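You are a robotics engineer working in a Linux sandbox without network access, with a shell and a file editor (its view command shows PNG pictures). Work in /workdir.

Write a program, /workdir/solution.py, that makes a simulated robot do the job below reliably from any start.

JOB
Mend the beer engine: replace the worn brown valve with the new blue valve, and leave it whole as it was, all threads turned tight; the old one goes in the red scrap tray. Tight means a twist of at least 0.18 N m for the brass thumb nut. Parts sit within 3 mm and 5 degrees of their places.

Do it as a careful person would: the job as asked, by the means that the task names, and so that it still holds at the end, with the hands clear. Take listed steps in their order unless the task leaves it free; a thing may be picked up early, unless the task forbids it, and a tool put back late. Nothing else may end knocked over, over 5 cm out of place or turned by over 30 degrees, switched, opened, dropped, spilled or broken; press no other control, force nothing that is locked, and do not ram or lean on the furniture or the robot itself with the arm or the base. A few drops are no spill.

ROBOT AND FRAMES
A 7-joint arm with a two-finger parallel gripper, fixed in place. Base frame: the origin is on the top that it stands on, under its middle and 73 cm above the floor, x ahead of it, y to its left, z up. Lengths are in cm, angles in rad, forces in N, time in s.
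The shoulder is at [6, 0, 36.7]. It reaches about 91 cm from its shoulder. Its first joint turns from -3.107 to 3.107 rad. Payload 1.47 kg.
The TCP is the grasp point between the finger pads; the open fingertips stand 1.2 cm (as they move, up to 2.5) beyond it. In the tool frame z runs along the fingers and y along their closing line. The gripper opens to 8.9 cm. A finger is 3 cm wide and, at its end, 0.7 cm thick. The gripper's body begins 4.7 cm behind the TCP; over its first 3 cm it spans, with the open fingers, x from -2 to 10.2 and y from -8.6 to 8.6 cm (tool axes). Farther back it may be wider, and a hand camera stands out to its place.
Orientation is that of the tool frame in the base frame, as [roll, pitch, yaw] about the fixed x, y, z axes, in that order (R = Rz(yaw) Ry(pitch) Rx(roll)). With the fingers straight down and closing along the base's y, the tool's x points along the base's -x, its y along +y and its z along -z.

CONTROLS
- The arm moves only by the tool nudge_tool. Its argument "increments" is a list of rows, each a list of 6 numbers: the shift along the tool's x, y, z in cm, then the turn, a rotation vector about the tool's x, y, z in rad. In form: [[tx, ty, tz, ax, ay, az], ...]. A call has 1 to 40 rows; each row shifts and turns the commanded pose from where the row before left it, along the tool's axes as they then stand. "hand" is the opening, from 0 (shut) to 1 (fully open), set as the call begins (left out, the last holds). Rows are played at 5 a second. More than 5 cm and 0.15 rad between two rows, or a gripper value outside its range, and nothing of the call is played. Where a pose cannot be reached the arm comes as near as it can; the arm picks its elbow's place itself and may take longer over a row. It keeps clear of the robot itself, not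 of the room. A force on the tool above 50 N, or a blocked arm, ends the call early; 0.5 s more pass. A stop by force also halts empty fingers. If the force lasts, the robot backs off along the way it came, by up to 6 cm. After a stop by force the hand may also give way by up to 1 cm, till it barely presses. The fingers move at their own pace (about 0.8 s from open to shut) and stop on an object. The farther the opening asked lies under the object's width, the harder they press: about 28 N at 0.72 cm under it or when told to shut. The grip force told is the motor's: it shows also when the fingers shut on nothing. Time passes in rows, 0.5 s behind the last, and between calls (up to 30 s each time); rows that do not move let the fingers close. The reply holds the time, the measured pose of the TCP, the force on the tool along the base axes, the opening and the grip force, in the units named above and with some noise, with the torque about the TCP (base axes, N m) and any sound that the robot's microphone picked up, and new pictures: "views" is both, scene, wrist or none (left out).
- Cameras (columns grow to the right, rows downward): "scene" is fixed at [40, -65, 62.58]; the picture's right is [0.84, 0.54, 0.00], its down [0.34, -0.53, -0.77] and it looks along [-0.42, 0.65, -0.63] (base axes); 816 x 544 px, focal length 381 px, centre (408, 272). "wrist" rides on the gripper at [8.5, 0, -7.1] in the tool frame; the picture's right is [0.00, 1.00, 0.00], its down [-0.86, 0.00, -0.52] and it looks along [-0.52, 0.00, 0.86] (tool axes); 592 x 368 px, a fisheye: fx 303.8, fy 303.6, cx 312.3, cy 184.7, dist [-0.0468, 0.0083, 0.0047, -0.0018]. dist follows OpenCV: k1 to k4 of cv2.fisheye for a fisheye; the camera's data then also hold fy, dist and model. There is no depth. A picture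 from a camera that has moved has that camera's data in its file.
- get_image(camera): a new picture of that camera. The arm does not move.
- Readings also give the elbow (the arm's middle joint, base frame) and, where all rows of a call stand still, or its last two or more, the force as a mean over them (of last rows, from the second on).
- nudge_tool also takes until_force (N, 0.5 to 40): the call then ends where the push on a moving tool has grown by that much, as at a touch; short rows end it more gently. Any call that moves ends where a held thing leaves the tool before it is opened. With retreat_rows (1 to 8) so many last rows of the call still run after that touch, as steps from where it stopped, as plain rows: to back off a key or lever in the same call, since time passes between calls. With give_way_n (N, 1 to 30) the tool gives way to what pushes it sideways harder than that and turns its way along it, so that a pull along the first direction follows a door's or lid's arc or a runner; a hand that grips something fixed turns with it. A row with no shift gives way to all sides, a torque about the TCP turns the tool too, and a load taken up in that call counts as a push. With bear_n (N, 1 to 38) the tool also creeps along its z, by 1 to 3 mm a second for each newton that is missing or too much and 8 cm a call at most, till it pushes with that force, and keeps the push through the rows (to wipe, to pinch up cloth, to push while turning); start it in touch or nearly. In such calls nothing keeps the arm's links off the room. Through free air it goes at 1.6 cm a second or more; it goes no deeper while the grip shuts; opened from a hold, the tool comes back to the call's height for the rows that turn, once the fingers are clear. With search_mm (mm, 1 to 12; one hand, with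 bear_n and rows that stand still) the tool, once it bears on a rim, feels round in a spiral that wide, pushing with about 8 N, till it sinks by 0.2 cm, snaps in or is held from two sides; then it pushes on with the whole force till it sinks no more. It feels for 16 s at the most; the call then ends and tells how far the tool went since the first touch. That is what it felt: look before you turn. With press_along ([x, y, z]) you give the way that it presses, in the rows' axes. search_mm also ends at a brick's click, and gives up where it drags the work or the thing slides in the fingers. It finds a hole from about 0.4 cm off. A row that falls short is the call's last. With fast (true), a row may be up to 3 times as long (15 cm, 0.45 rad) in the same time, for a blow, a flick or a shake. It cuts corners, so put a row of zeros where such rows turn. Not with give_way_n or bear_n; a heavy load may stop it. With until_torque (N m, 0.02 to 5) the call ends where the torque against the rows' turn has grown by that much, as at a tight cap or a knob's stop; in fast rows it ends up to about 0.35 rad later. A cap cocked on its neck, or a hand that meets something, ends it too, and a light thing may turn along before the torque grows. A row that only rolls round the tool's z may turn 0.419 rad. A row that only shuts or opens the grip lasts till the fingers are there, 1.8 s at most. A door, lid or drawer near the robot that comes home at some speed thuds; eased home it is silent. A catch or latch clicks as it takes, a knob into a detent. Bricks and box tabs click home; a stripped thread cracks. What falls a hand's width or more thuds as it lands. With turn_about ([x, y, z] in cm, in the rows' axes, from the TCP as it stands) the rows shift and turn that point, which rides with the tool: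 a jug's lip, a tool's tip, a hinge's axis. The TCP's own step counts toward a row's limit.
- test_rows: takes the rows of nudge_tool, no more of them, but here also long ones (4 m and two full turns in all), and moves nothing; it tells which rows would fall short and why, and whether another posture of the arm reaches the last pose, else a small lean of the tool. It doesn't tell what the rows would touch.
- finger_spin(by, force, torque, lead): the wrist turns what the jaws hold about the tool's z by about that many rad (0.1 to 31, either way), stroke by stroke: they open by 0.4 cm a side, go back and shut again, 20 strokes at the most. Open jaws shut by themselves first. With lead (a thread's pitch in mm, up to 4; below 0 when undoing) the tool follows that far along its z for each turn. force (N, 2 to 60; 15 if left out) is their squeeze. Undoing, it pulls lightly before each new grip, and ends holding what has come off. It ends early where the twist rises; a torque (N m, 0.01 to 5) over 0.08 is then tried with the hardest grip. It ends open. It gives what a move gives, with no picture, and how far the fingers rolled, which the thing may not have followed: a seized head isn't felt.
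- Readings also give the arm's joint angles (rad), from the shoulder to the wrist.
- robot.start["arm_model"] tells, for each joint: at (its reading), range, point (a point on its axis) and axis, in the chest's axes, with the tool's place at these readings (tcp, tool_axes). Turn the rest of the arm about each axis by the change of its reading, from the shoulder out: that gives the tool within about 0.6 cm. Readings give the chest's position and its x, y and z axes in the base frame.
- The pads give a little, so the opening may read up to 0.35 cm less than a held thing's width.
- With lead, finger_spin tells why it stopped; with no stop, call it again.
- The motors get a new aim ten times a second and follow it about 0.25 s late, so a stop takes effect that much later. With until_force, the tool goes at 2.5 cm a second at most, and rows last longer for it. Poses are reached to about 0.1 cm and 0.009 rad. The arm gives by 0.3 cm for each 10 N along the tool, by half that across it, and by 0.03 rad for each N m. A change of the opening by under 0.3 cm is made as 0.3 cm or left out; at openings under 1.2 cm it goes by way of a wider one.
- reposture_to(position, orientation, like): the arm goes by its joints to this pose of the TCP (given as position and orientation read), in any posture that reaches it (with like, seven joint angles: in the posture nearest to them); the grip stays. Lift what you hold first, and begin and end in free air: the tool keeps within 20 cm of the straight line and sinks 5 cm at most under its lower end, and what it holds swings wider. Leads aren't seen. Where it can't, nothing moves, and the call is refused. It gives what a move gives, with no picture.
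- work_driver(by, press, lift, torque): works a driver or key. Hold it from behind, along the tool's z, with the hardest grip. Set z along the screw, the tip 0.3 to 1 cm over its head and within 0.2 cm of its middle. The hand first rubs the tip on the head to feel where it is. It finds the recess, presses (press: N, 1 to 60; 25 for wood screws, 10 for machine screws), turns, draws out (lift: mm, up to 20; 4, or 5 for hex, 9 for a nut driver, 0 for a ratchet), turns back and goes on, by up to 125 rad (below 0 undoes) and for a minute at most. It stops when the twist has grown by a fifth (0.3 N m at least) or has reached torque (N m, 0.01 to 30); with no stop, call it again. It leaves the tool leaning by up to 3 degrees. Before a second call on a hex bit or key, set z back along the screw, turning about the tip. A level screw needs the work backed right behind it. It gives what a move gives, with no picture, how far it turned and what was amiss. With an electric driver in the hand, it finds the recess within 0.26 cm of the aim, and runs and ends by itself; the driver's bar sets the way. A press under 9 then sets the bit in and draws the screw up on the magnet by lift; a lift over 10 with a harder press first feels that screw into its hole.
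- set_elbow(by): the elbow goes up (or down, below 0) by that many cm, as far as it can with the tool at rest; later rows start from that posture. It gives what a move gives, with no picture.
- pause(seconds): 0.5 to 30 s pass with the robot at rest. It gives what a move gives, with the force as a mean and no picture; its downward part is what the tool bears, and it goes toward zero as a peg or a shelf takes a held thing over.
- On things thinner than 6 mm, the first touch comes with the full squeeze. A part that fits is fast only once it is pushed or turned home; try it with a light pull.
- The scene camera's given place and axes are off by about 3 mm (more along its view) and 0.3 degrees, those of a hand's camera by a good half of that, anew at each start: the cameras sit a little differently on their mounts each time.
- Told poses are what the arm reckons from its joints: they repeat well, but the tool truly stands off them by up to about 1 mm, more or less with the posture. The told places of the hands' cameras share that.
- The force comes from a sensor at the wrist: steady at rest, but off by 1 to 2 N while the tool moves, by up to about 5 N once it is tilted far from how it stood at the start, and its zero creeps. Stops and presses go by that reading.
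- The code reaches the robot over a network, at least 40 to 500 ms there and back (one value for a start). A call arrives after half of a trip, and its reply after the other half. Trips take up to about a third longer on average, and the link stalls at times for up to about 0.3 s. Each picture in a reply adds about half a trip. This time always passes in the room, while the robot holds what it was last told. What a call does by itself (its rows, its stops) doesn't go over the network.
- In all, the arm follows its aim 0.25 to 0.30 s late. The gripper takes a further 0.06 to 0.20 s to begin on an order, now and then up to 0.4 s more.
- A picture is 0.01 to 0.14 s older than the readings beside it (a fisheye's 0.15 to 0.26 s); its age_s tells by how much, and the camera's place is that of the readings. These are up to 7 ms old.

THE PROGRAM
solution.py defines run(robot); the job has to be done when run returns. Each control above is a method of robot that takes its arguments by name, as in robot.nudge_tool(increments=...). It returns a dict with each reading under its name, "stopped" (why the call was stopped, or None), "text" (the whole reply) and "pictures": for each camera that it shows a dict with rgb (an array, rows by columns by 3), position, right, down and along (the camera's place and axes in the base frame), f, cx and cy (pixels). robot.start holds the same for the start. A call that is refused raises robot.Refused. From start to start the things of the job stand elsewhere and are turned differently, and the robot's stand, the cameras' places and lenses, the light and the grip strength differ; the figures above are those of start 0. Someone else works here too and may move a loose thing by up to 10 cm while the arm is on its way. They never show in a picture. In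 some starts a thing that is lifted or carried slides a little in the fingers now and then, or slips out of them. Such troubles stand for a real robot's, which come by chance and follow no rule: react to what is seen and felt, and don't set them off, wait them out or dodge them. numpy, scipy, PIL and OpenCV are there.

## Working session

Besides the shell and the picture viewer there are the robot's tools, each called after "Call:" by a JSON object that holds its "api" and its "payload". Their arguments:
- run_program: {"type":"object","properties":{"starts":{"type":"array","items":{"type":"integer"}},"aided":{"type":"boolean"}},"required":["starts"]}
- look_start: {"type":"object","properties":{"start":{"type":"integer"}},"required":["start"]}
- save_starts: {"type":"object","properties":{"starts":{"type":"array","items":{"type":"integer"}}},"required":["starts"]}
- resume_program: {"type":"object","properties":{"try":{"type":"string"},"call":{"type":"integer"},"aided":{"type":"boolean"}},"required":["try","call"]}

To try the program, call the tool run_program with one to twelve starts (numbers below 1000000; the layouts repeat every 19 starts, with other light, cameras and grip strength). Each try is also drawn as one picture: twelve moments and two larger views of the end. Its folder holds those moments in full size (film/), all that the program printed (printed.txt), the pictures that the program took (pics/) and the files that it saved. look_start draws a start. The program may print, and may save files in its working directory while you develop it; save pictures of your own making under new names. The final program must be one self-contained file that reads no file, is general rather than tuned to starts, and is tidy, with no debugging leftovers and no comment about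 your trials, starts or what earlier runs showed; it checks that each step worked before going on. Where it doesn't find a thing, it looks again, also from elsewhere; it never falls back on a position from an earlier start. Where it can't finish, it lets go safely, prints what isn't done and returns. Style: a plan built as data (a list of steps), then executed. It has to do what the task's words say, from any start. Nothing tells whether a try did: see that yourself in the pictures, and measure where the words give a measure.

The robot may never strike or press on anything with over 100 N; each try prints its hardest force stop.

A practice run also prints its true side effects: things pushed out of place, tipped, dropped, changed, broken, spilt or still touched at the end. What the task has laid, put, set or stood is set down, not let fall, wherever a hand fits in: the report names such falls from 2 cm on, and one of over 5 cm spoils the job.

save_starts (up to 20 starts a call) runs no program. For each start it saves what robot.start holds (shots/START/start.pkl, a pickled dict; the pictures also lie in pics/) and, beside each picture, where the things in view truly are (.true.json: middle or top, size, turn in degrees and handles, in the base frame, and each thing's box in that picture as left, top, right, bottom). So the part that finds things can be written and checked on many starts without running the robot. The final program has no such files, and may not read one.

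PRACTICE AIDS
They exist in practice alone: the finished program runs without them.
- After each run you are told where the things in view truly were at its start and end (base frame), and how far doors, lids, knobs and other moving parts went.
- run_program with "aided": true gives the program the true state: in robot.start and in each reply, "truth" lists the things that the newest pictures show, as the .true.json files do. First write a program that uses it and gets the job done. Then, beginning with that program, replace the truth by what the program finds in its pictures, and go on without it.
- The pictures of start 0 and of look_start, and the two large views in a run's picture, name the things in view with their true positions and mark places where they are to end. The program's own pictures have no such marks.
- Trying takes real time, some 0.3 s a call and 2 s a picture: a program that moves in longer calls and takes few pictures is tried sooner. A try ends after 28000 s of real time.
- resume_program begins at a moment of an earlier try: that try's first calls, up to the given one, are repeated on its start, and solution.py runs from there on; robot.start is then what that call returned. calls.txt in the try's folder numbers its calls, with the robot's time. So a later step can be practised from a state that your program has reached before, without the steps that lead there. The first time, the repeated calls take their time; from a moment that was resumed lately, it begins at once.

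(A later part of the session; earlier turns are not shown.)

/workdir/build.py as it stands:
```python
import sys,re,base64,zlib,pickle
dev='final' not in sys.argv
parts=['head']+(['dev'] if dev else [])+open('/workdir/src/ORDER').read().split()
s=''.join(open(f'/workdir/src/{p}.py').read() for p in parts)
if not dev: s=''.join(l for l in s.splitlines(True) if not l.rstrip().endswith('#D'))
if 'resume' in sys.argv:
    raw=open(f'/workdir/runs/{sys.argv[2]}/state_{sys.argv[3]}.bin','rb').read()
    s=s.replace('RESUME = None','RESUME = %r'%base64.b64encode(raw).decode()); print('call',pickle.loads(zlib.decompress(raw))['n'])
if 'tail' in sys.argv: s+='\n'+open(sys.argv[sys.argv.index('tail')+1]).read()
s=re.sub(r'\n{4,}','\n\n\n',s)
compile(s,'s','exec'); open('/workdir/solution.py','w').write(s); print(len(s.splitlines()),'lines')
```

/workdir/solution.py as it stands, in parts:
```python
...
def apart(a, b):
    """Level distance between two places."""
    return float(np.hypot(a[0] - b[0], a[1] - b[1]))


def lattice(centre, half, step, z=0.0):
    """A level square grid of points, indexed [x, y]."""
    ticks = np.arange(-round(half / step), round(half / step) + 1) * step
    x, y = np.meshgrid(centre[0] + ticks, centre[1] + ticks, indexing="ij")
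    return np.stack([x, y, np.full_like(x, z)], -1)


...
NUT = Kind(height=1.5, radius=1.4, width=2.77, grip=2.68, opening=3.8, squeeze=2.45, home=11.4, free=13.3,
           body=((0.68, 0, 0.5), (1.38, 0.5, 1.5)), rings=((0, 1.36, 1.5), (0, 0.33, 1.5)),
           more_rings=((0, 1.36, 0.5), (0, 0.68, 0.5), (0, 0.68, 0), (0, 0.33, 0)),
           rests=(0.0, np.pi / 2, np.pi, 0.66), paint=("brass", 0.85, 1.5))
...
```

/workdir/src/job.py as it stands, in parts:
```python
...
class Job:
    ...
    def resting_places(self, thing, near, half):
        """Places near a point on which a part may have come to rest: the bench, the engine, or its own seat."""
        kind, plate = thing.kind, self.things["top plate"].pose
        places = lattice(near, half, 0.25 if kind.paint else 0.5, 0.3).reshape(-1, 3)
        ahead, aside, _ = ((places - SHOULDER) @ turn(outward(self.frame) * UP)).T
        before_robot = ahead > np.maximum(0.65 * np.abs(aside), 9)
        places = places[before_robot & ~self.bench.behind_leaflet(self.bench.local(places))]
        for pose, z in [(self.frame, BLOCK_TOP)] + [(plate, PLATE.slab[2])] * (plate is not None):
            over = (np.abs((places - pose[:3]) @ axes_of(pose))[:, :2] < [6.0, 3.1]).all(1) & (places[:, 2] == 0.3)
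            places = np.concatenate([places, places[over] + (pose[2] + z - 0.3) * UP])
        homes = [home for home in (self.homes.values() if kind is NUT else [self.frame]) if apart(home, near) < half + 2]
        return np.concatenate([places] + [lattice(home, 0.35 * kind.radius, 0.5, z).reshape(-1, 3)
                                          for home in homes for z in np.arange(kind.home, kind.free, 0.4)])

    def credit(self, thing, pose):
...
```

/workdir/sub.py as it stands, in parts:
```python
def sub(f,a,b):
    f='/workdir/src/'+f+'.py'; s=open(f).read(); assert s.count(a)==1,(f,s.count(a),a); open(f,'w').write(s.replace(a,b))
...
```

```bash
cd /workdir && cat sub.py && cat exp/drop4.py && python3 - <<'E'
from sub import *
sub('job','''        homes = [home for home in (self.homes.values() if kind is NUT else [self.frame]) if apart(home, near) < half + 2]
        return np.concatenate([places] + [lattice(home, 0.35 * kind.radius, 0.5, z).reshape(-1, 3)
                                          for home in homes for z in np.arange(kind.home, kind.free, 0.4)])
''','''        homes = self.homes.values() if kind is NUT else [self.frame]
        seats = [lattice(home, 0.35 * kind.radius, 0.5, z).reshape(-1, 3)
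                 for home in homes if apart(home, near) < half + 2 for z in np.arange(kind.home, kind.free, 0.4)]
        return np.concatenate([places] + seats)
''')
E
python3 build.py final && python3 lint.py; awk 'length>120' solution.py; wc -l solution.py; cp solution.py tmp/final_pre071.py; python3 build.py tail exp/drop4.py
```

```text
def sub(f,a,b):
    f='/workdir/src/'+f+'.py'; s=open(f).read(); assert s.count(a)==1,(f,s.count(a),a); open(f,'w').write(s.replace(a,b))
def between(f,a,b,new):
    "replace from the start of a up to (not including) b"
    f='/workdir/src/'+f+'.py'; s=open(f).read(); assert s.count(a)==1,(f,s.count(a),a); i=s.index(a); j=s.index(b,i+len(a)) if b else len(s); open(f,'w').write(s[:i]+new+s[j:])
def run(robot):
    try: run2(robot)
    except Exception:
        import traceback; note('CRASH', traceback.format_exc()); print('CRASH')
def run2(robot):
    raw = robot; robot = Logged(robot); job = Job(robot); arm = job.arm
    rng = np.random.default_rng(int(abs(raw.start['position'][0]) * 1000) + SEED)
    targets = {int(t): int(rng.integers(1, 4 if t < 9 else 9)) for t in rng.choice(CHOICES, DROPS, replace=False)}
    note('TARGETS', targets)
    follow = arm.follow; carrying = [False]; carry = job.carry; now = [0]
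    def my_follow(path, rest=0, **k):
        if job.hold and not carrying[0] and now[0] in targets and path and 'hand' not in k:
            targets[now[0]] -= 1
            if targets[now[0]] <= 0:
                del targets[now[0]]
                n = int(rng.integers(0, len(path))); th = job.hold.thing
                if n: follow(path[:n], **k)
                at = job.held_pose()
                follow([], 3, hand=min((arm.width + 0.6) / FULL_OPENING, 1)); follow([], 2)
                follow([], 4, hand=job.hold.kind.squeeze / FULL_OPENING)
                note('DROP', th.name, n, len(path), job.bench.local(at[:3]), 'w', arm.width, truth(th.name, at))
                if job.gripping(job.hold.kind): return follow(path[n:], rest, **k)
                arm.reading = {**arm.reading, 'stopped': 'the held thing left the tool'}
                return False
        return follow(path, rest, **k)
    def my_carry(*a, **k):
        carrying[0] = True
        try: return carry(*a, **k)
        finally: carrying[0] = False
    arm.follow = my_follow; job.carry = my_carry
    for index, step in enumerate(PLAN):
        now[0] = index
        save_state(job, index)
        note('==', index, *step)
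        try:
            job.do(*step)
        except (Trouble, robot.Refused) as trouble:
            note('GIVE UP', trouble)
            job.give_up()
            print(f"Stopped: {trouble}.")
            return
    print("The beer engine is mended.")
SEED = 1; DROPS = 4; CHOICES = [3, 5, 6, 7, 8, 9, 10, 11, 12, 13, 14]
2091 lines
unused top []
2091 solution.py
2229 lines
```

Call:
{"api": "run_program", "payload": {"starts": [312,316,303,306,310,313,317,319], "aided": true}}

```text
start 312: the program ran to its end; ended at 1847 s after 1073 calls; force stops 0; side effects: none; picture: runs/071_start312/film.png
truly, at the start (base frame, cm): blue valve middle [36.2, 34.6, 1.2], turned -67.0 degrees; clear barrel middle [24.2, 25.2, 6.2], turned 45.0 degrees; piston middle [24.2, 25.2, 8.7], turned 45.0 degrees; top plate middle [24.2, 25.2, 11.4], turned 45.0 degrees; brass thumb nut middle [21.0, 22.0, 12.1], turned 45.0 degrees; brass thumb nut middle [27.5, 28.5, 12.1], turned 45.0 degrees; scrap tray top [41.6, 47.5, 0.4], turned 45.0 degrees; leaflet middle [8.6, 41.6, 13.3], turned 45.0 degrees
truly, at the end (base frame, cm): clear barrel middle [24.3, 25.2, 6.2], turned 50.0 degrees; piston middle [24.2, 25.2, 8.7], turned 44.0 degrees; top plate middle [24.2, 25.2, 11.4], turned 44.0 degrees; brass thumb nut middle [21.0, 22.0, 12.2], turned 102.0 degrees; brass thumb nut middle [27.5, 28.5, 12.2], turned 122.0 degrees; worn brown valve middle [41.6, 47.5, 1.6], turned 31.0 degrees; scrap tray top [41.6, 47.5, 0.4], turned 45.0 degrees; leaflet middle [8.6, 41.6, 13.3], turned 45.0 degrees; red scrap tray middle [41.6, 47.5, 1.4], turned 45.0 degrees
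Trying again: the top plate slipped out of the fingers.
Trying again: the piston slipped out of the fingers.
Trying again: the top plate slipped out of the fingers.
The beer engine is mended.

start 316: the program ran to its end; ended at 1595 s after 1044 calls; force stops 0; side effects: none; picture: runs/071_start316/film.png
truly, at the start (base frame, cm): blue valve middle [23.7, -21.0, 1.2], turned -73.0 degrees; clear barrel middle [24.3, -35.0, 6.2], turned 90.0 degrees; piston middle [24.3, -35.0, 8.7], turned 90.0 degrees; top plate middle [24.3, -35.0, 11.4], turned 90.0 degrees; brass thumb nut middle [24.3, -39.6, 12.1], turned 90.0 degrees; brass thumb nut middle [24.3, -30.4, 12.1], turned 90.0 degrees; scrap tray top [25.6, -9.2, 0.4], turned 106.0 degrees; leaflet middle [2.6, -35.6, 13.3], turned 87.0 degrees
truly, at the end (base frame, cm): clear barrel middle [24.3, -35.1, 6.2], turned 95.0 degrees; piston middle [24.3, -35.0, 8.7], turned 90.0 degrees; top plate middle [24.3, -35.0, 11.4], turned 90.0 degrees; brass thumb nut middle [24.3, -39.6, 12.1], turned 110.0 degrees; brass thumb nut middle [24.3, -30.4, 12.1], turned 105.0 degrees; worn brown valve middle [26.8, -9.9, 1.6], turned 2.0 degrees; scrap tray top [25.6, -9.2, 0.4], turned 106.0 degrees; leaflet middle [2.6, -35.6, 13.3], turned 87.0 degrees; red scrap tray middle [25.6, -9.2, 1.4], turned 106.0 degrees
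truly, parts that move: orange gas valve turns from 0 (shut) to 90 (open) degrees: 0 at the start, 0 to 0 on the way, 0 at the end
Trying again: the top plate slipped out of the fingers.
Trying again: the new valve does not go home.
Trying again: the top plate slipped out of the fingers.
Trying again: the far nut slipped out of the fingers.
The beer engine is mended.

start 303: the program ran to its end; ended at 2138 s after 1341 calls; force stops 0; side effects: none; picture: runs/071_start303/film.png
truly, at the start (base frame, cm): blue valve middle [39.8, -28.0, 1.2], turned -70.0 degrees; clear barrel middle [21.7, -20.7, 6.2], turned -45.0 degrees; piston middle [21.7, -20.7, 8.7], turned -45.0 degrees; top plate middle [21.7, -20.7, 11.4], turned -45.0 degrees; brass thumb nut middle [18.5, -17.5, 12.1], turned -45.0 degrees; brass thumb nut middle [25.0, -24.0, 12.1], turned -45.0 degrees; scrap tray top [35.6, -39.4, 0.4], turned 83.0 degrees; leaflet middle [42.5, -8.1, 13.3], turned -44.0 degrees; red scrap tray middle [35.6, -39.4, 1.4], turned 83.0 degrees
truly, at the end (base frame, cm): clear barrel middle [21.7, -20.8, 6.2], turned -16.0 degrees; piston middle [21.7, -20.7, 8.7], turned 125.0 degrees; top plate middle [21.7, -20.7, 11.4], turned -45.0 degrees; brass thumb nut middle [18.5, -17.5, 12.1], turned -110.0 degrees; brass thumb nut middle [25.0, -24.0, 12.1], turned 31.0 degrees; worn brown valve middle [35.9, -39.5, 1.6], turned -21.0 degrees; scrap tray top [35.6, -39.4, 0.4], turned 83.0 degrees; leaflet middle [42.5, -8.1, 13.3], turned -44.0 degrees; red scrap tray middle [35.6, -39.4, 1.4], turned 83.0 degrees
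Trying again: the near nut is caught.
Trying again: the piston slipped out of the fingers.
Trying again: the barrel slipped out of the fingers.
Trying again: the top plate slipped out of the fingers.
The beer engine is mended.

start 306: the program ran to its end; ended at 2250 s after 1246 calls; force stops 0; side effects: none; picture: runs/071_start306/film.png
truly, at the start (base frame, cm): blue valve middle [38.4, -16.0, 1.2], turned -164.0 degrees; clear barrel middle [28.8, -20.7, 6.2], turned -45.0 degrees; piston middle [28.8, -20.7, 8.7], turned -45.0 degrees; top plate middle [28.8, -20.7, 11.4], turned -45.0 degrees; brass thumb nut middle [25.5, -17.5, 12.1], turned -45.0 degrees; brass thumb nut middle [32.0, -24.0, 12.1], turned -45.0 degrees; scrap tray top [51.1, -38.0, 0.4], turned -45.0 degrees; leaflet middle [41.4, 0.0, 13.3], turned -45.0 degrees; red scrap tray middle [51.1, -38.0, 1.4], turned -45.0 degrees
truly, at the end (base frame, cm): clear barrel middle [28.7, -20.8, 6.2], turned -44.0 degrees; piston middle [28.8, -20.8, 8.7], turned 0.0 degrees; top plate middle [28.8, -20.7, 11.4], turned -45.0 degrees; brass thumb nut middle [25.5, -17.5, 12.2], turned 9.0 degrees; brass thumb nut middle [32.0, -24.0, 12.2], turned 17.0 degrees; worn brown valve middle [51.0, -38.1, 1.6], turned -59.0 degrees; scrap tray top [51.1, -38.0, 0.4], turned -45.0 degrees; leaflet middle [41.4, 0.0, 13.3], turned -45.0 degrees; red scrap tray middle [51.1, -38.0, 1.4], turned -45.0 degrees
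Trying again: the top plate slipped out of the fingers.
Trying again: the top plate slipped out of the fingers.
Trying again: the piston slipped out of the fingers.
Trying again: the far nut slipped out of the fingers.
Trying again: the near nut slipped out of the fingers.
The beer engine is mended.

start 310: the program ran to its end; ended at 2082 s after 1242 calls; force stops 0; side effects: none; picture: runs/071_start310/film.png
truly, at the start (base frame, cm): blue valve middle [42.4, -30.8, 1.2], turned 2.0 degrees; clear barrel middle [28.8, -20.7, 6.2], turned -45.0 degrees; piston middle [28.8, -20.7, 8.7], turned -45.0 degrees; top plate middle [28.8, -20.7, 11.4], turned -45.0 degrees; brass thumb nut middle [25.5, -17.5, 12.1], turned -45.0 degrees; brass thumb nut middle [32.0, -24.0, 12.1], turned -45.0 degrees; scrap tray top [51.1, -38.0, 0.4], turned -45.0 degrees; leaflet middle [39.4, -1.6, 13.3], turned -54.0 degrees; red scrap tray middle [51.1, -38.0, 1.4], turned -45.0 degrees
truly, at the end (base frame, cm): clear barrel middle [28.8, -20.7, 6.2], turned -139.0 degrees; piston middle [28.8, -20.7, 8.7], turned -50.0 degrees; top plate middle [28.9, -20.7, 11.4], turned -45.0 degrees; brass thumb nut middle [25.5, -17.5, 12.1], turned -15.0 degrees; brass thumb nut middle [32.0, -24.0, 12.1], turned 10.0 degrees; worn brown valve middle [51.0, -38.3, 1.6], turned -59.0 degrees; scrap tray top [51.1, -38.0, 0.4], turned -45.0 degrees; leaflet middle [39.4, -1.6, 13.3], turned -54.0 degrees; red scrap tray middle [51.1, -38.0, 1.4], turned -45.0 degrees
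Trying again: the top plate slipped out of the fingers.
Trying again: the barrel slipped out of the fingers.
Trying again: the barrel does not come to rest where it should.
Trying again: the barrel does not come to rest where it should.
Trying again: the top plate slipped out of the fingers.
The beer engine is mended.

start 313: the program ran to its end; ended at 1655 s after 978 calls; force stops 0; side effects: none; picture: runs/071_start313/film.png
truly, at the start (base frame, cm): blue valve middle [27.0, 42.4, 1.2], turned -175.0 degrees; clear barrel middle [20.7, 28.8, 6.2], turned 45.0 degrees; piston middle [20.7, 28.8, 8.7], turned 45.0 degrees; top plate middle [20.7, 28.8, 11.4], turned 45.0 degrees; brass thumb nut middle [17.5, 25.5, 12.1], turned 45.0 degrees; brass thumb nut middle [24.0, 32.0, 12.1], turned 45.0 degrees; scrap tray top [36.1, 49.2, 0.4], turned -156.0 degrees
truly, at the end (base frame, cm): clear barrel middle [20.8, 28.8, 6.2], turned 45.0 degrees; piston middle [20.8, 28.8, 8.7], turned 48.0 degrees; top plate middle [20.8, 28.8, 11.4], turned 45.0 degrees; brass thumb nut middle [17.5, 25.5, 12.2], turned 81.0 degrees; brass thumb nut middle [24.0, 32.0, 12.2], turned 132.0 degrees; worn brown valve middle [36.0, 49.6, 1.6], turned 11.0 degrees; scrap tray top [36.1, 49.2, 0.4], turned -156.0 degrees; leaflet middle [8.4, 50.6, 13.3], turned 42.0 degrees; red scrap tray middle [36.1, 49.2, 1.4], turned -156.0 degrees
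Trying again: the near nut slipped out of the fingers.
Trying again: the top plate slipped out of the fingers.
The beer engine is mended.

start 317: the program ran to its end; ended at 1882 s after 1199 calls; force stops 0; side effects: none; picture: runs/071_start317/film.png
truly, at the start (base frame, cm): blue valve middle [15.3, 36.4, 1.2], turned 161.0 degrees; clear barrel middle [20.7, 28.8, 6.2], turned 45.0 degrees; piston middle [20.7, 28.8, 8.7], turned 45.0 degrees; top plate middle [20.7, 28.8, 11.4], turned 45.0 degrees; brass thumb nut middle [17.5, 25.5, 12.1], turned 45.0 degrees; brass thumb nut middle [24.0, 32.0, 12.1], turned 45.0 degrees; scrap tray top [38.0, 51.1, 0.4], turned 45.0 degrees
truly, at the end (base frame, cm): clear barrel middle [20.7, 28.7, 6.2], turned 97.0 degrees; piston middle [20.7, 28.8, 8.7], turned 41.0 degrees; top plate middle [20.7, 28.9, 11.4], turned 45.0 degrees; brass thumb nut middle [17.5, 25.5, 12.2], turned 83.0 degrees; brass thumb nut middle [24.0, 32.0, 12.2], turned 17.0 degrees; worn brown valve middle [38.2, 51.5, 1.6], turned 31.0 degrees; scrap tray top [38.0, 51.1, 0.4], turned 45.0 degrees; leaflet middle [3.1, 43.2, 13.3], turned 46.0 degrees; red scrap tray middle [38.0, 51.1, 1.4], turned 45.0 degrees
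Trying again: the barrel slipped out of the fingers.
Trying again: the top plate slipped out of the fingers.
The beer engine is mended.

start 319: the program ran to its end; ended at 1681 s after 1099 calls; force stops 2, the hardest at 60 N; side effects: none; picture: runs/071_start319/film.png
truly, at the start (base frame, cm): blue valve middle [14.5, -43.0, 1.2], turned 42.0 degrees; clear barrel middle [5.7, -35.0, 6.2], turned -90.0 degrees; piston middle [5.7, -35.0, 8.7], turned -90.0 degrees; top plate middle [5.7, -35.0, 11.4], turned -90.0 degrees; brass thumb nut middle [5.7, -30.4, 12.1], turned -90.0 degrees; brass thumb nut middle [5.7, -39.6, 12.1], turned -90.0 degrees; scrap tray top [10.2, -55.2, 0.4], turned 22.0 degrees; red scrap tray middle [10.2, -55.2, 1.4], turned 22.0 degrees; leaflet middle [30.0, -34.5, 13.3], turned -89.0 degrees
truly, at the end (base frame, cm): clear barrel middle [5.7, -35.0, 6.2], turned -90.0 degrees; piston middle [5.7, -35.0, 8.7], turned -90.0 degrees; top plate middle [5.8, -35.1, 11.4], turned -90.0 degrees; brass thumb nut middle [5.7, -30.4, 12.2], turned -4.0 degrees; brass thumb nut middle [5.7, -39.6, 12.2], turned -10.0 degrees; worn brown valve middle [10.3, -55.3, 1.6], turned -79.0 degrees; scrap tray top [10.2, -55.2, 0.4], turned 22.0 degrees; leaflet middle [30.0, -34.5, 13.3], turned -89.0 degrees; red scrap tray middle [10.2, -55.2, 1.4], turned 22.0 degrees
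Trying again: the near nut slipped out of the fingers.
Trying again: the barrel slipped out of the fingers.
Trying again: the far nut slipped out of the fingers.
The beer engine is mended.
```

```bash
cd /workdir; for s in 303 316 310; do echo == $s; grep -n -B4 -A2 "TROUBLE.*\(caught\|go home\|come to rest\)" runs/071_start$s/log.txt | cut -c1-220; done; grep -h firm runs/071_start*/log.txt | awk '{print $(NF-1)}' | sort -n | sed -n '1p;$p'
```

```text
== 303
27-80 160s stroke 8 0.01 [18.47 -17.53 14.68] 2.75 T(-0.01 -0.01 z12.0 t0 y163.0)
28-81 163s tug False 0.47 [-0.09 -0.05 -0.68]
29-82 163s hold near nut [0.04 0.00 2.62] -0.00 seen [-0.09 -0.003 2.80] w 2.75 H[0.12 -0.008 2.65]t0
30-85 168s DROP near nut 0 2 [-4.59 -0.005 12.53] w 2.75 T(0.01 -0.01 z12.0 t0 y162.0)
31:88 171s TROUBLE the near nut is caught
32-94 179s see 1.50 [18.51 -17.52 12.00 1.35 0.00 0.00] 0.86 shown 1.00 moved [0.018 -0.03]
33-94 179s at near nut T(-0.11 0.02 z12.0 t0 y161.0)
== 316
115-370 614s pushed [24.21 -34.94 2.48 -1.33 -0.005 -0.002] [0.30 0.50 0.60] True T(0.09 -0.16 z2.6 t1 y-39.0)
116-377 628s pressed 34 0.48 [0.10 0.00 0.30] T(0.08 -0.16 z2.6 t0 y-39.0)
117-381 639s pressed 40 0.48 [0.40 0.00 0.40] T(0.08 -0.16 z2.6 t0 y-39.0)
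118-385 650s pressed 40 0.47 [0.40 0.10 0.40] T(0.08 -0.16 z2.6 t0 y-39.0)
119:386 650s TROUBLE the new valve does not go home
120-399 673s guess new valve 0.92 [24.35 -35.11 2.57 0.00 -0.03 -0.07] T(0.03 -0.03 z2.6 t0 y-39.0)
121-410 692s checked ((0.89 [24.21 -35.03 2.60 0.00 0.005 -0.000])) T(0.09 -0.07 z2.6 t0 y-39.0)
== 310
132-438 802s any barrel -1.74 w 5.60 down [-0.64 -0.02 -0.76] [-20.61 -16.72 3.27] 0
133-451 834s lay [36.36 -7.79 2.89] [2.70 -0.41 -1.53] 1.00
134-451 834s carry 36 ([-20.00 -26.00 9.00] [-18.00 -27.00 4.00] [-13.00 -29.00 3.00] [-9.00 -29.00 3.00] [-5.00 -30.00 3.00] [-0.00 -29.00 3.00] [4.00 -28.00 3.00] [9.00 -27.00 3.00] [13.00 -25.00 3.00] [18.00 -22.00 3.
135-456 851s down barrel [48.88 -52.07 4.61 2.70 -0.41 -1.53] False [0.20 -0.60 -0.20] T(0.08 0.02 z-0.5 t77 y-65.0)
136:456 851s TROUBLE the barrel does not come to rest where it should
137-461 851s lay [30.79 -5.16 2.89] [-2.71 0.91 -1.30] 0.35
138-461 851s carry 8 ([29.00 -12.00 6.00] [29.00 -13.00 6.00] [29.00 -13.00 6.00])
--
144-513 948s park barrel [29.40 -7.00 0.00] 0.00 0 0.80
145-513 948s carry 20 ([29.00 -11.00 5.00] [30.00 -10.00 7.00] [29.00 -9.00 8.00] [29.00 -9.00 9.00] [29.00 -8.00 9.00] [29.00 -8.00 7.00] [28.00 -7.00 6.00])
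146-520 964s !! out of reach, approached as far as the arm can: row 1
147-520 964s down barrel [44.68 -46.92 2.15 -0.78 -0.013 -0.010] False [0.10 -1.40 0.10] T(-0.15 0.17 z2.1 t1 y133.0)
148:520 964s TROUBLE the barrel does not come to rest where it should
149-523 964s park barrel [-8.40 -11.20 0.00] 1.57 0 0.80
150-523 964s carry 47 ([28.00 -7.00 11.00] [24.00 -6.00 11.00] [20.00 -6.00 11.00] [17.00 -2.00 10.00] [14.00 2.00 10.00] [12.00 4.00 12.00] [9.00 6.00 14.00] [4.00 6.00 14.00] [-1.00 6.00 14.00] [-6.00 6.00 15.00] [-10.
0.28
0.35
```

```bash
cd /workdir && python3 build.py final && sed -n 1,420p solution.py
```

```text
2091 lines
"""Mend the beer engine: take it apart, change the valve, and build it up again.

Lengths are in cm, angles in rad, forces in N. Places are in the robot's base frame, whose z = 0 is
the bench top. The engine's own frame has its origin under the barrel and x along the tie rods.
"""
from contextlib import suppress
from dataclasses import dataclass, replace
from functools import cache, cached_property
from itertools import product

import cv2
import numpy as np
from scipy import ndimage
from scipy.optimize import least_squares
from scipy.sparse.csgraph import dijkstra
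from scipy.spatial import KDTree
from scipy.spatial.transform import Rotation

UP = np.array([0.0, 0.0, 1.0])

BASE = (10.0, 6.0, 0.6)         # the engine's base: half length, half width, top
ROD_X = 4.6                     # the tie rods stand this far from the engine's middle
ROD_TOP = 12.8
BLOCK_TOP = 2.2                 # of the block that the barrel stands on
NUT_TOP = 12.9
NUT_RESTS = 12.0                # height of the foot of a nut that lies loose on its thread
PITCH = 0.1                     # of the tie rods' thread
LEAFLET_WIDTH = 42.0
LEAFLET_LEAN = 0.44             # it leans back by at least this much
SHOULDER = np.array([6.0, 0.0, 0.0])
STAND = (-13.5, 14.0, -13.2, 21.6, 10.0)    # the robot's own stand: from x, to x, from y, to y, top
MAST = np.array([-10.0, 17.0, 0.0])         # on the stand


class Trouble(Exception):
    """A step that cannot be finished."""


def wrap(angle):
    return (angle + np.pi) % (2 * np.pi) - np.pi


def heading(angle):
    """Level unit vector(s) at this angle from the x axis."""
    return np.stack([np.cos(angle), np.sin(angle), np.zeros_like(angle, dtype=float)], -1)


def bearing(vector):
    return float(np.arctan2(vector[1], vector[0]))


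def turn(vector):
    return Rotation.from_rotvec(vector).as_matrix()


def unit(vectors):
    return vectors / np.maximum(np.linalg.norm(vectors, axis=-1, keepdims=True), 1e-9)


def at_height(place, z):
    return np.array([place[0], place[1], z], float)


def apart(a, b):
    """Level distance between two places."""
    return float(np.hypot(a[0] - b[0], a[1] - b[1]))


def lattice(centre, half, step, z=0.0):
    """A level square grid of points, indexed [x, y]."""
    ticks = np.arange(-round(half / step), round(half / step) + 1) * step
    x, y = np.meshgrid(centre[0] + ticks, centre[1] + ticks, indexing="ij")
    return np.stack([x, y, np.full_like(x, z)], -1)


# ---------------------------------------------------------------- the parts

@dataclass(frozen=True)
class Kind:
    """What a part is like. Heights count from its foot."""
    height: float
    radius: float               # of its footprint
    width: float = 0.0          # between the jaws
    grip: float = 0.0           # height of the TCP when it is held
    opening: float = 0.0        # of the jaws on the way to it
    squeeze: float = 0.0        # opening asked for in holding it
    home: float = 0.0           # height of its foot in the engine
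    free: float = 0.0           # height of its foot once it is clear of its seat
    body: tuple = ()            # the cylinders that it is made of: (radius, from z, to z)
    slab: tuple = ()            # a block that it is made of: (half length, half width, top)
    rings: tuple = ()           # round edges that show well when it stands: (x, radius, z)
    flanks: tuple = ()          # the cylinders' sides that show well then: (radius, from z, to z)
    more_rings: tuple = ()      # its other round edges
    rests: tuple = (0.0,)       # the tilts at which it can come to rest
    on_side: float = np.pi / 2  # its tilt when it is laid down
    clear: bool = False         # lying down, it shows only as a greenish patch
    paint: tuple = ()           # a coloured band on top: (colour, radius, z)

    @property
    def bulk(self):
        return self.slab[0] if self.slab else self.radius

    @property
    def size(self):
        return max(self.height, 2 * self.bulk)

    @property
    def whole(self):
        """The same with every edge in its outline, for making it out however it lies."""
        return replace(self, rings=self.rings + self.more_rings, flanks=self.body, more_rings=())


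NUT = Kind(height=1.5, radius=1.4, width=2.77, grip=2.68, opening=3.8, squeeze=2.45, home=11.4, free=13.3,
           body=((0.68, 0, 0.5), (1.38, 0.5, 1.5)), rings=((0, 1.36, 1.5), (0, 0.33, 1.5)),
           more_rings=((0, 1.36, 0.5), (0, 0.68, 0.5), (0, 0.68, 0), (0, 0.33, 0)),
           rests=(0.0, np.pi / 2, np.pi, 0.66), paint=("brass", 0.85, 1.5))
PLATE = Kind(height=2.4, radius=2.8, width=5.6, grip=2.4, opening=7.0, squeeze=5.0, home=10.2, free=15.1,
             body=((1.27, 1.2, 2.4),), slab=(6.0, 2.8, 1.2),
             rings=((0, 1.27, 2.4), (0, 0.67, 2.4), (0, 1.27, 1.2), (ROD_X, 0.38, 1.2), (-ROD_X, 0.38, 1.2)),
             more_rings=((0, 0.67, 0), (ROD_X, 0.38, 0), (-ROD_X, 0.38, 0)), rests=(0.0, np.pi / 2, np.pi))
PISTON = Kind(height=11.5, radius=2.35, width=1.2, grip=10.0, opening=3.2, squeeze=0.0, home=2.9, free=10.9,
              body=((2.35, 0, 2.6), (0.6, 2.6, 11.5)), rings=((0, 0.55, 11.5), (0, 2.35, 2.6)),
              flanks=((0.6, 4.0, 11.2),), more_rings=((0, 2.35, 0), (0, 2.35, 1.05), (0, 2.35, 1.55)),
              rests=(0.0, 0.25, 0.75, 1.76), on_side=1.76)
BARREL = Kind(height=8.0, radius=2.8, width=5.6, grip=6.8, opening=7.2, squeeze=5.0, home=2.2, free=3.7,
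              body=((2.8, 0, 8.0),), rings=((0, 2.8, 8.0), (0, 2.4, 8.0)), flanks=((2.8, 1.0, 7.5),),
              more_rings=((0, 2.8, 0), (0, 2.4, 0)), rests=(0.0, 0.3, np.pi / 2), clear=True)
NEW_VALVE = Kind(height=2.4, radius=1.2, width=2.36, grip=3.5, opening=3.6, squeeze=0.0, home=2.0, free=3.6,
                 body=((1.19, 0, 2.4),), rings=((0, 1.19, 2.4), (0, 0.74, 2.4)), flanks=((1.19, 0.9, 2.3),),
                 more_rings=((0, 1.19, 0), (0, 1.19, 0.33), (0, 1.19, 0.55)), rests=(0.0, np.pi / 2, np.pi),
                 paint=("blue", 0.96, 2.4))
OLD_VALVE = replace(NEW_VALVE, paint=("brown", 0.96, 2.4))
VALVES = (OLD_VALVE, NEW_VALVE)
TRAY = Kind(height=2.8, radius=5.0, slab=(6.0, 5.0, 2.8), paint=("red", 3.0, 1.5))
TRAY_FLOOR = 0.4


@dataclass(eq=False)
class Thing:
    """A loose thing. `pose` is None while it is in the hand or lost; `last` is where it was before that."""
    name: str
    kind: Kind
    pose: np.ndarray = None
    last: np.ndarray = None
    failed: tuple = ()          # grips that did not get hold of it: (place, axes)


# ---------------------------------------------------------------- pictures

def sample(image, pixels):
    """Bilinear values of an image at pixel places; zero outside it."""
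    flat = pixels.reshape(-1, 2).astype(np.float32)
    count = len(flat)
    flat = np.pad(flat, ((0, -count % 1024), (0, 0))).reshape(-1, 1024, 2)
    values = cv2.remap(image, flat, None, cv2.INTER_LINEAR)
    return values.reshape(-1, *image.shape[2:])[:count].reshape(pixels.shape[:-1] + image.shape[2:])


def blur(image, sigma):
    return cv2.GaussianBlur(image, (0, 0), sigma)


def tint(rgb, colour):
    """How strongly pixels show a colour, from 0 to 1, whatever their brightness."""
    r, g, b = np.moveaxis(rgb, -1, 0)
    top = np.maximum(np.maximum(r, g), b) + 0.04
    if colour == "brass":
        value = (np.minimum(r, g) - b - 0.7 * np.maximum(0.72 * r - g, 0) - 2 * np.maximum(g - 1.05 * r, 0)) / top * 2.2
    elif colour == "brown":
        value = np.minimum(2.0 * (r - b), 12.0 * (g - 0.85 * b - 0.15 * r)) / top
    elif colour == "blue":
        value = ((b - r) / top - 0.2) * 3.0 * (b > g)
    else:
        value = ((r - g) / top - 0.3) * 4.0 * (g - b < 0.35 * (r - b))
    return np.clip(value, 0, 1).astype(np.float32)


class View:
    """A picture and its camera. `mount` is the camera's shift and turn off its told place, in its own axes."""

    def __init__(self, picture, mount=None):
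        self.picture = picture
        self.rgb = picture["rgb"].astype(np.float32) / 255
        self.remount(np.zeros(6) if mount is None else mount)
        self.soft, self._edges = blur(self.rgb, 0.6), {}
        self.white = np.maximum(self.rgb.max((0, 1)), 0.8)

    def remount(self, mount):
        told = np.array([self.picture[name] for name in ("right", "down", "along")], float)
        self.mount = mount
        self.eye = np.array(self.picture["position"], float) + mount[:3] @ told
        self.axes = turn(mount[3:]).T @ told

    def project(self, points):
        lens = self.picture
        x, y, z = np.moveaxis((points - self.eye) @ self.axes.T, -1, 0)
        if "dist" in lens:
            off = np.maximum(np.hypot(x, y), 1e-9)
            angle = np.minimum(np.arctan2(off, z), 1.4)
            scale = angle * np.polyval([*lens["dist"][::-1], 1.0], angle * angle) / off
        else:
            scale = 1 / np.maximum(z, 1e-3)
        return np.stack([lens["cx"] + lens["f"] * x * scale,
                         lens["cy"] + lens.get("fy", lens["f"]) * y * scale], -1)

    def inside(self, pixels, border=3):
        rows, columns = self.rgb.shape[:2]
        u, v = pixels[..., 0], pixels[..., 1]
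        shown = (u > border) & (u < columns - 1 - border) & (v > border) & (v < rows - 1 - border)
        if "dist" in self.picture:
            shown &= np.hypot(u - self.picture["cx"], v - self.picture["cy"]) < 0.95 * self.picture["f"]
        return shown

    def colours(self, points):
        return sample(self.rgb, self.project(points))

    def scale(self, point):
        """Pixels per cm at a point."""
        return self.picture["f"] / np.linalg.norm(point - self.eye)

    @cached_property
    def burnt(self):
        """One where the picture is burnt out to white, else zero."""
        return cv2.erode((self.soft > 0.97 * self.white).all(-1).astype(np.float32), np.ones((3, 3)))

    @cached_property
    def greenness(self):
        """The same view in grey, bright where it is greener than usual."""
        r, g, b = np.moveaxis(np.log(blur(self.rgb, 1.6) + 0.02), -1, 0)
        green = g - (r + b) / 2
        grey = 255 * np.clip(0.3 + 6 * (green - np.median(green)), 0.1, 0.7)
        return View({**self.picture, "rgb": np.dstack([grey] * 3)}, self.mount)

    def edges(self, grain):
        """For each pixel the edge's direction, as a doubled angle, with a length that levels off at 1."""
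        if grain not in self._edges:
            soft = blur(np.sqrt(self.rgb + 0.01), grain)
            gx, gy = (cv2.Sobel(soft, cv2.CV_32F, dx, 1 - dx) / 8 for dx in (1, 0))
            xx, yy, xy = (gx * gx).mean(-1), (gy * gy).mean(-1), (gx * gy).mean(-1)
            floor = max((0.006 / grain) ** 2, 4 * float(np.median(xx + yy)))
            self._edges[grain] = np.stack([xx - yy, 2 * xy], -1) / (xx + yy + floor)[..., None]
        return self._edges[grain]


def engine_guesses(views, centre, half, count=3):
    """Likely places of the engine, best first, as (place, yaw): two brass spots with the dark gland between."""
    step = 0.33
    points = lattice(centre, half, step, NUT_TOP - 0.5)
    best, turns = np.zeros(points.shape[:2]), np.zeros(points.shape[:2])
    for view in views:
        pixels = view.project(points)
        rgb = sample(blur(view.rgb, 0.7), pixels)
        brass = tint(rgb, "brass")
        spots = np.sqrt(np.clip(blur(brass, 0.6 / step) - blur(brass, 2.0 / step), 0, 1)) * view.inside(pixels)
        light = np.log(rgb.mean(-1) + 0.03)
        dark = np.clip(blur(light, 2.0 / step) - blur(light, 0.7 / step), 0, 0.3)
        for yaw in np.arange(0, np.pi, np.pi / 36):
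            arm = heading(yaw)[:2] * ROD_X / step
            ends = [ndimage.shift(spots, side * arm, order=1) for side in (1, -1)]
            score = np.minimum(*ends) * (0.15 + dark) * np.clip(1 - 1.5 * spots, 0, 1)
            turns[score > best] = yaw
            best = np.maximum(best, score)
    guesses = []
    for _ in range(count):
        cell = np.unravel_index(np.argmax(best), best.shape)
        guesses.append((at_height(points[cell], 0), turns[cell]))
        best[np.linalg.norm(points - points[cell], axis=-1) < 6] = 0
    return guesses


# ---------------------------------------------------------------- finding parts by their outlines
# A pose is [x, y, z of the foot, yaw, lean about x, lean about y].

def pose_at(place, z, yaw=0.0):
    return np.array([place[0], place[1], z, yaw, 0.0, 0.0])


def axes_of(pose):
    return turn([pose[4], pose[5], 0]) @ turn([0, 0, pose[3]])


def pose_of(place, axes):
    lean = heading(bearing(axes[:, 2]) + np.pi / 2) * np.arccos(np.clip(axes[2, 2], -1, 1))
    return np.array([*place, bearing((turn(-lean) @ axes)[:, 0]), *lean[:2]])


def stands(pose):
    return np.hypot(*pose[4:]) < 0.25


def placed(points, pose):
    return points @ axes_of(pose).T + pose[:3]


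def middle(kind, pose):
    return placed(kind.height / 2 * UP, pose)


def within(kind, points, depth):
    """Which points, in a part's own axes, lie at least so deep inside it."""
    x, y, z = np.moveaxis(points, -1, 0)
    inside = [(np.hypot(x, y) < radius - depth) & (z > low + depth) & (z < high - depth)
              for radius, low, high in kind.body]
    if kind.slab:
        length, width, top = np.subtract(kind.slab, depth)
        inside.append((np.abs(x) < length) & (np.abs(y) < width) & (z > depth) & (z < top))
    return np.any(inside, axis=0)


def is_patch(kind, pose):
    return kind.clear and abs(axes_of(pose)[2, 2]) < 0.75


def outline(kind, pose, eye, rim_only=False):
    """Points on the part's visible edges and the edges' directions, in the part's own axes."""
    eye = (eye - pose[:3]) @ axes_of(pose)
    points, along = [], []

    def line(start, end, count):
        points.append(np.linspace(start, end, count))
        along.append(np.tile(unit(np.subtract(end, start)), (count, 1)))

    for x, radius, z in kind.rings:
        angles = np.linspace(0, 2 * np.pi, 24 if radius < 0.7 else 48, endpoint=False)
        points.append(radius * heading(angles) + [x, 0, z])
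        along.append(heading(angles + np.pi / 2))
    for radius, low, high in kind.flanks:
        half_seen = np.arccos(min(radius / max(np.hypot(*eye[:2]), 1e-6), 1))
        for side in (1, -1):
            foot = radius * heading(bearing(eye) + side * half_seen)
            line(foot + low * UP, foot + high * UP, int(3 * (high - low)) + 2)
    if kind.slab:
        x, y, z = kind.slab * np.array([1, 1, eye[2] > 0])
        for side in (1, -1):
            line([0.3 - x, side * y, z], [x - 0.3, side * y, z], 30)
            line([side * x, 0.3 - y, z], [side * x, y - 0.3, z], 16)
    points, along = np.concatenate(points), np.concatenate(along)
    steps = np.outer([1, -1] if rim_only else [1], np.geomspace(0.15, 6, 9)).reshape(-1, 1)
    seen = ~within(kind, points[:, None] + unit(eye - points)[:, None] * steps, 0.03).any(1)
    return points[seen], along[seen]


def edge_normals(view, points, along):
    pixels = view.project(points)
    tangents = unit(view.project(points + 0.02 * along) - pixels)
    return pixels, np.stack([-tangents[..., 1], tangents[..., 0]], -1)


def painted(view, colour, points):
    """How strongly the picture shows a colour at points; brass may glare white."""
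    rgb = view.colours(points)
    return np.maximum(tint(rgb, colour), 0.5 * (rgb > 0.93 * view.white)[..., :2].all(-1) * (colour == "brass"))


def patch_likeness(view, kind, pose, shifts, grain):
    """For each shift of a clear part's pose, how much of its rim is greener within than without."""
    centre, view = middle(kind, pose), view.greenness
    rim = placed(outline(kind, pose, view.eye, rim_only=True)[0][::3], pose) - centre
    inner, outer = (view.project(centre + shifts[:, None] + (1 + 0.06 * side * (1 + grain)) * rim) for side in (-1, 1))
    step = sample(view.soft, inner)[..., 0] - sample(view.soft, outer)[..., 0]
    return 0.8 * (np.clip(10 * step, -0.5, 1) * view.inside(outer)).mean(1)


def likeness(view, kind, pose, shifts=np.zeros((1, 3)), grain=1):
    """For each shift of the pose, how much of the part's outline and colour the picture shows there: 0 to 1."""
    if is_patch(kind, pose):
        return patch_likeness(view, kind, pose, shifts, grain)
    points, along = outline(kind, pose, view.eye)
    if not kind.more_rings and kind.body:
        _, spread = np.unique(view.project(placed(points, pose)) // (3 * grain), axis=0, return_index=True)
        points, along = points[spread], along[spread]
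    pixels, normals = edge_normals(view, placed(points, pose) + shifts[:, None], along @ axes_of(pose).T)
    edges = sample(view.edges(grain), pixels)
    nx, ny = normals[..., 0], normals[..., 1]
    agree = (edges[..., 0] * (nx * nx - ny * ny) + edges[..., 1] * 2 * nx * ny) * view.inside(pixels)
    score = np.maximum(agree, -0.3).mean(1)
    if kind.paint:
        colour, radius, z = kind.paint
        if not stands(pose):
            radius, z = 0.4 * kind.radius, kind.height * (1 + axes_of(pose)[2, 2]) / 2
        band = placed(radius * heading(np.arange(12) * np.pi / 6) + z * UP, pose)
        score *= np.clip(0.3 + 1.4 * painted(view, colour, band + shifts[:, None]).mean(1), 0, 1)
    if kind.clear and not kind.more_rings:
        score = 0.6 * score + 0.5 * patch_likeness(view, kind, pose, shifts, grain)
    return score


def edge_misses(view, kind, pose, reach, free):
    """For the outline's points: pixels to the nearest edge, its strength, and how the pose's free numbers move them."""
    view = view.greenness if is_patch(kind, pose) else view
    points, along = outline(kind, pose, view.eye, is_patch(kind, pose))
    pixels, normals = edge_normals(view, placed(points, pose), along @ axes_of(pose).T)
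    offsets = np.arange(-reach - 1, reach + 1.01, 0.25)
    profile = sample(view.soft, pixels[:, None] + offsets[:, None] * normals[:, None])
    slope = np.linalg.norm(ndimage.gaussian_filter1d(profile, 2.0, axis=1, order=1, mode="nearest"), axis=-1)
    inner = slope[:, 1:-1]
    crest = (inner >= slope[:, :-2]) & (inner > slope[:, 2:]) & (np.abs(offsets[1:-1]) <= reach)
    merit = crest * inner * np.exp(-0.5 * (offsets[1:-1] / reach) ** 2)
    rows, k = np.arange(len(points)), merit.argmax(1) + 1
    before, peak, after = slope[rows, k - 1], slope[rows, k], slope[rows, k + 1]
    found = offsets[k] + 0.125 * (before - after) / np.minimum(before - 2 * peak + after, -1e-9)
    seen = (merit.max(1) > 0) & view.inside(pixels)
    effect = [((view.project(placed(points, pose + nudge)) - pixels) * normals).sum(1) * 1e3
              for nudge in 1e-3 * np.eye(6)[free]]
    return np.where(seen, found, 0), seen * peak ** 2 / (peak ** 2 + 0.004 ** 2), np.stack(effect, 1)


def refine(views, kind, pose, slack, reaches=(4.0, 3.0, 2.0, 1.5, 1.5)):
    """Fits the outline to the pictures' edges. `slack` is how far each of the pose's numbers may be off."""
    start, pose, slack = pose, pose.copy(), np.asarray(slack, float)
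    free = np.flatnonzero(slack)
    for reach in reaches:
        misses = [edge_misses(view, kind, pose, reach, free) for view in views]
        found, strength, effect = map(np.concatenate, zip(*misses))
        prior, step = np.diag(slack[free] ** -2.0), np.zeros(len(free))
        for _ in range(6):
            weight = strength / (1 + ((found - effect @ step) / (0.4 * reach)) ** 2) ** 2
            step = np.linalg.solve(effect.T @ (effect * weight[:, None]) + prior,
                                   effect.T @ (weight * found) + prior @ (start - pose)[free])
        pose[free] += step
```

```bash
cd /workdir && sed -n 100,132p runs/071_start316/log.txt | cut -c1-200; grep -n "mount" runs/071_start316/log.txt | cut -c1-200
```

```text
319 539s track old valve slid [-0.010 -0.03 0.05] 0.74 H[-0.001 -0.06 3.53]t1
319 539s carry 29 ([-0.00 -0.00 6.00] [-0.00 -3.00 6.00] [-2.00 -5.00 6.00] [-4.00 -8.00 4.00] [-7.00 -8.00 8.00] [-10.00 -7.00 4.00] [-13.00 -6.00 3.00] [-17.00 -3.00 5.00] [-21.00 0.00 5.00] [-24.00
324 551s track old valve slid [-0.006 0.016 0.07] 0.81 H[-0.03 0.004 3.57]t0
326 554s down old valve [26.80 -9.94 0.44 -2.86 -0.000 -0.004] False [0.00 0.00 0.50] T(0.00 0.04 z0.4 t0 y2.0)
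332 563s seek tray [25.54 -9.21 0.00 -1.29 0.00 0.00] 0.85
332 563s == 9 fit_valve new valve
332 563s grip new valve 2.67 -1.05 0.00
342 579s see 2.40 [23.67 -20.96 0.00 0.00 0.00 0.00] 0.91 shown 1.00 moved [0.03 -0.013]
342 579s at new valve T(0.03 -0.04 z0.0 t0 y-73.0)
346 583s see 2.40 [23.63 -20.98 0.00 0.00 0.00 0.00] 0.92 shown 1.00 moved [-0.04 -0.02]
346 583s at new valve T(0.07 -0.02 z0.0 t0 y-73.0)
353 590s hold new valve [0.05 -0.00 3.47] -0.00 seen [0.07 0.011 3.41] w 2.36 H[0.08 -0.06 3.47]t0
353 590s carry 21 ([-14.00 -1.00 2.00] [-12.00 -5.00 3.00] [-10.00 -7.00 4.00] [-6.00 -8.00 8.00] [-4.00 -8.00 4.00] [-2.00 -5.00 6.00] [-0.00 -1.00 6.00])
360 601s track new valve slid [-0.10 0.04 0.11] 0.78 H[0.10 -0.005 3.53]t1
369 612s enter new valve [0.00 0.00] [0.009 -0.03] [24.20 -34.98 2.65 -1.33 -0.005 -0.002] [0.20 0.10 -0.30] True T(0.10 -0.12 z2.7 t1 y-39.0)
370 614s pushed [24.21 -34.94 2.48 -1.33 -0.005 -0.002] [0.30 0.50 0.60] True T(0.09 -0.16 z2.6 t1 y-39.0)
377 628s pressed 34 0.48 [0.10 0.00 0.30] T(0.08 -0.16 z2.6 t0 y-39.0)
381 639s pressed 40 0.48 [0.40 0.00 0.40] T(0.08 -0.16 z2.6 t0 y-39.0)
385 650s pressed 40 0.47 [0.40 0.10 0.40] T(0.08 -0.16 z2.6 t0 y-39.0)
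386 650s TROUBLE the new valve does not go home
399 673s guess new valve 0.92 [24.35 -35.11 2.57 0.00 -0.03 -0.07] T(0.03 -0.03 z2.6 t0 y-39.0)
410 692s checked ((0.89 [24.21 -35.03 2.60 0.00 0.005 -0.000])) T(0.09 -0.07 z2.6 t0 y-39.0)
417 718s pressed 34 0.44 [0.10 0.00 0.30] T(0.06 -0.12 z2.6 t0 y-39.0)
421 731s pressed 40 -0.11 [0.30 0.10 0.40] T(0.06 -0.12 z2.0 t0 y-39.0)
425 734s seated new valve [0.006 -0.04 2.00 1.57 0.00 0.00] 0.93 T(0.05 -0.07 z2.0 t0 y-39.0)
425 734s == 10 fit_barrel barrel
425 734s grip barrel 0.00 -0.47 0.00
435 747s see 8.00 [31.15 -50.02 0.00 -1.57 0.00 0.00] 0.81 shown 1.00 moved [0.003 0.38]
435 747s at barrel T(0.05 -0.08 z0.0 t0 y95.0)
443 755s see 8.00 [31.15 -50.02 0.00 -1.57 0.00 0.00] 0.75 shown 1.00 moved [-0.003 -0.005]
443 755s at barrel T(0.05 -0.08 z0.0 t0 y95.0)
450 762s hold barrel [-0.04 0.00 6.83] -0.00 seen [-0.07 0.03 6.84] w 5.55 H[0.04 0.015 6.83]t0
450 762s carry 18 ([15.00 7.00 2.00] [11.00 8.00 4.00] [8.00 8.00 4.00] [4.00 8.00 6.00] [-0.00 6.00 6.00] [-0.00 2.00 8.00])
8:23 42s mount [-0.03 0.03 -0.18 -0.002 -0.001 -0.000] frame [24.24 -34.98 0.00 -1.57 0.00 0.00]
```

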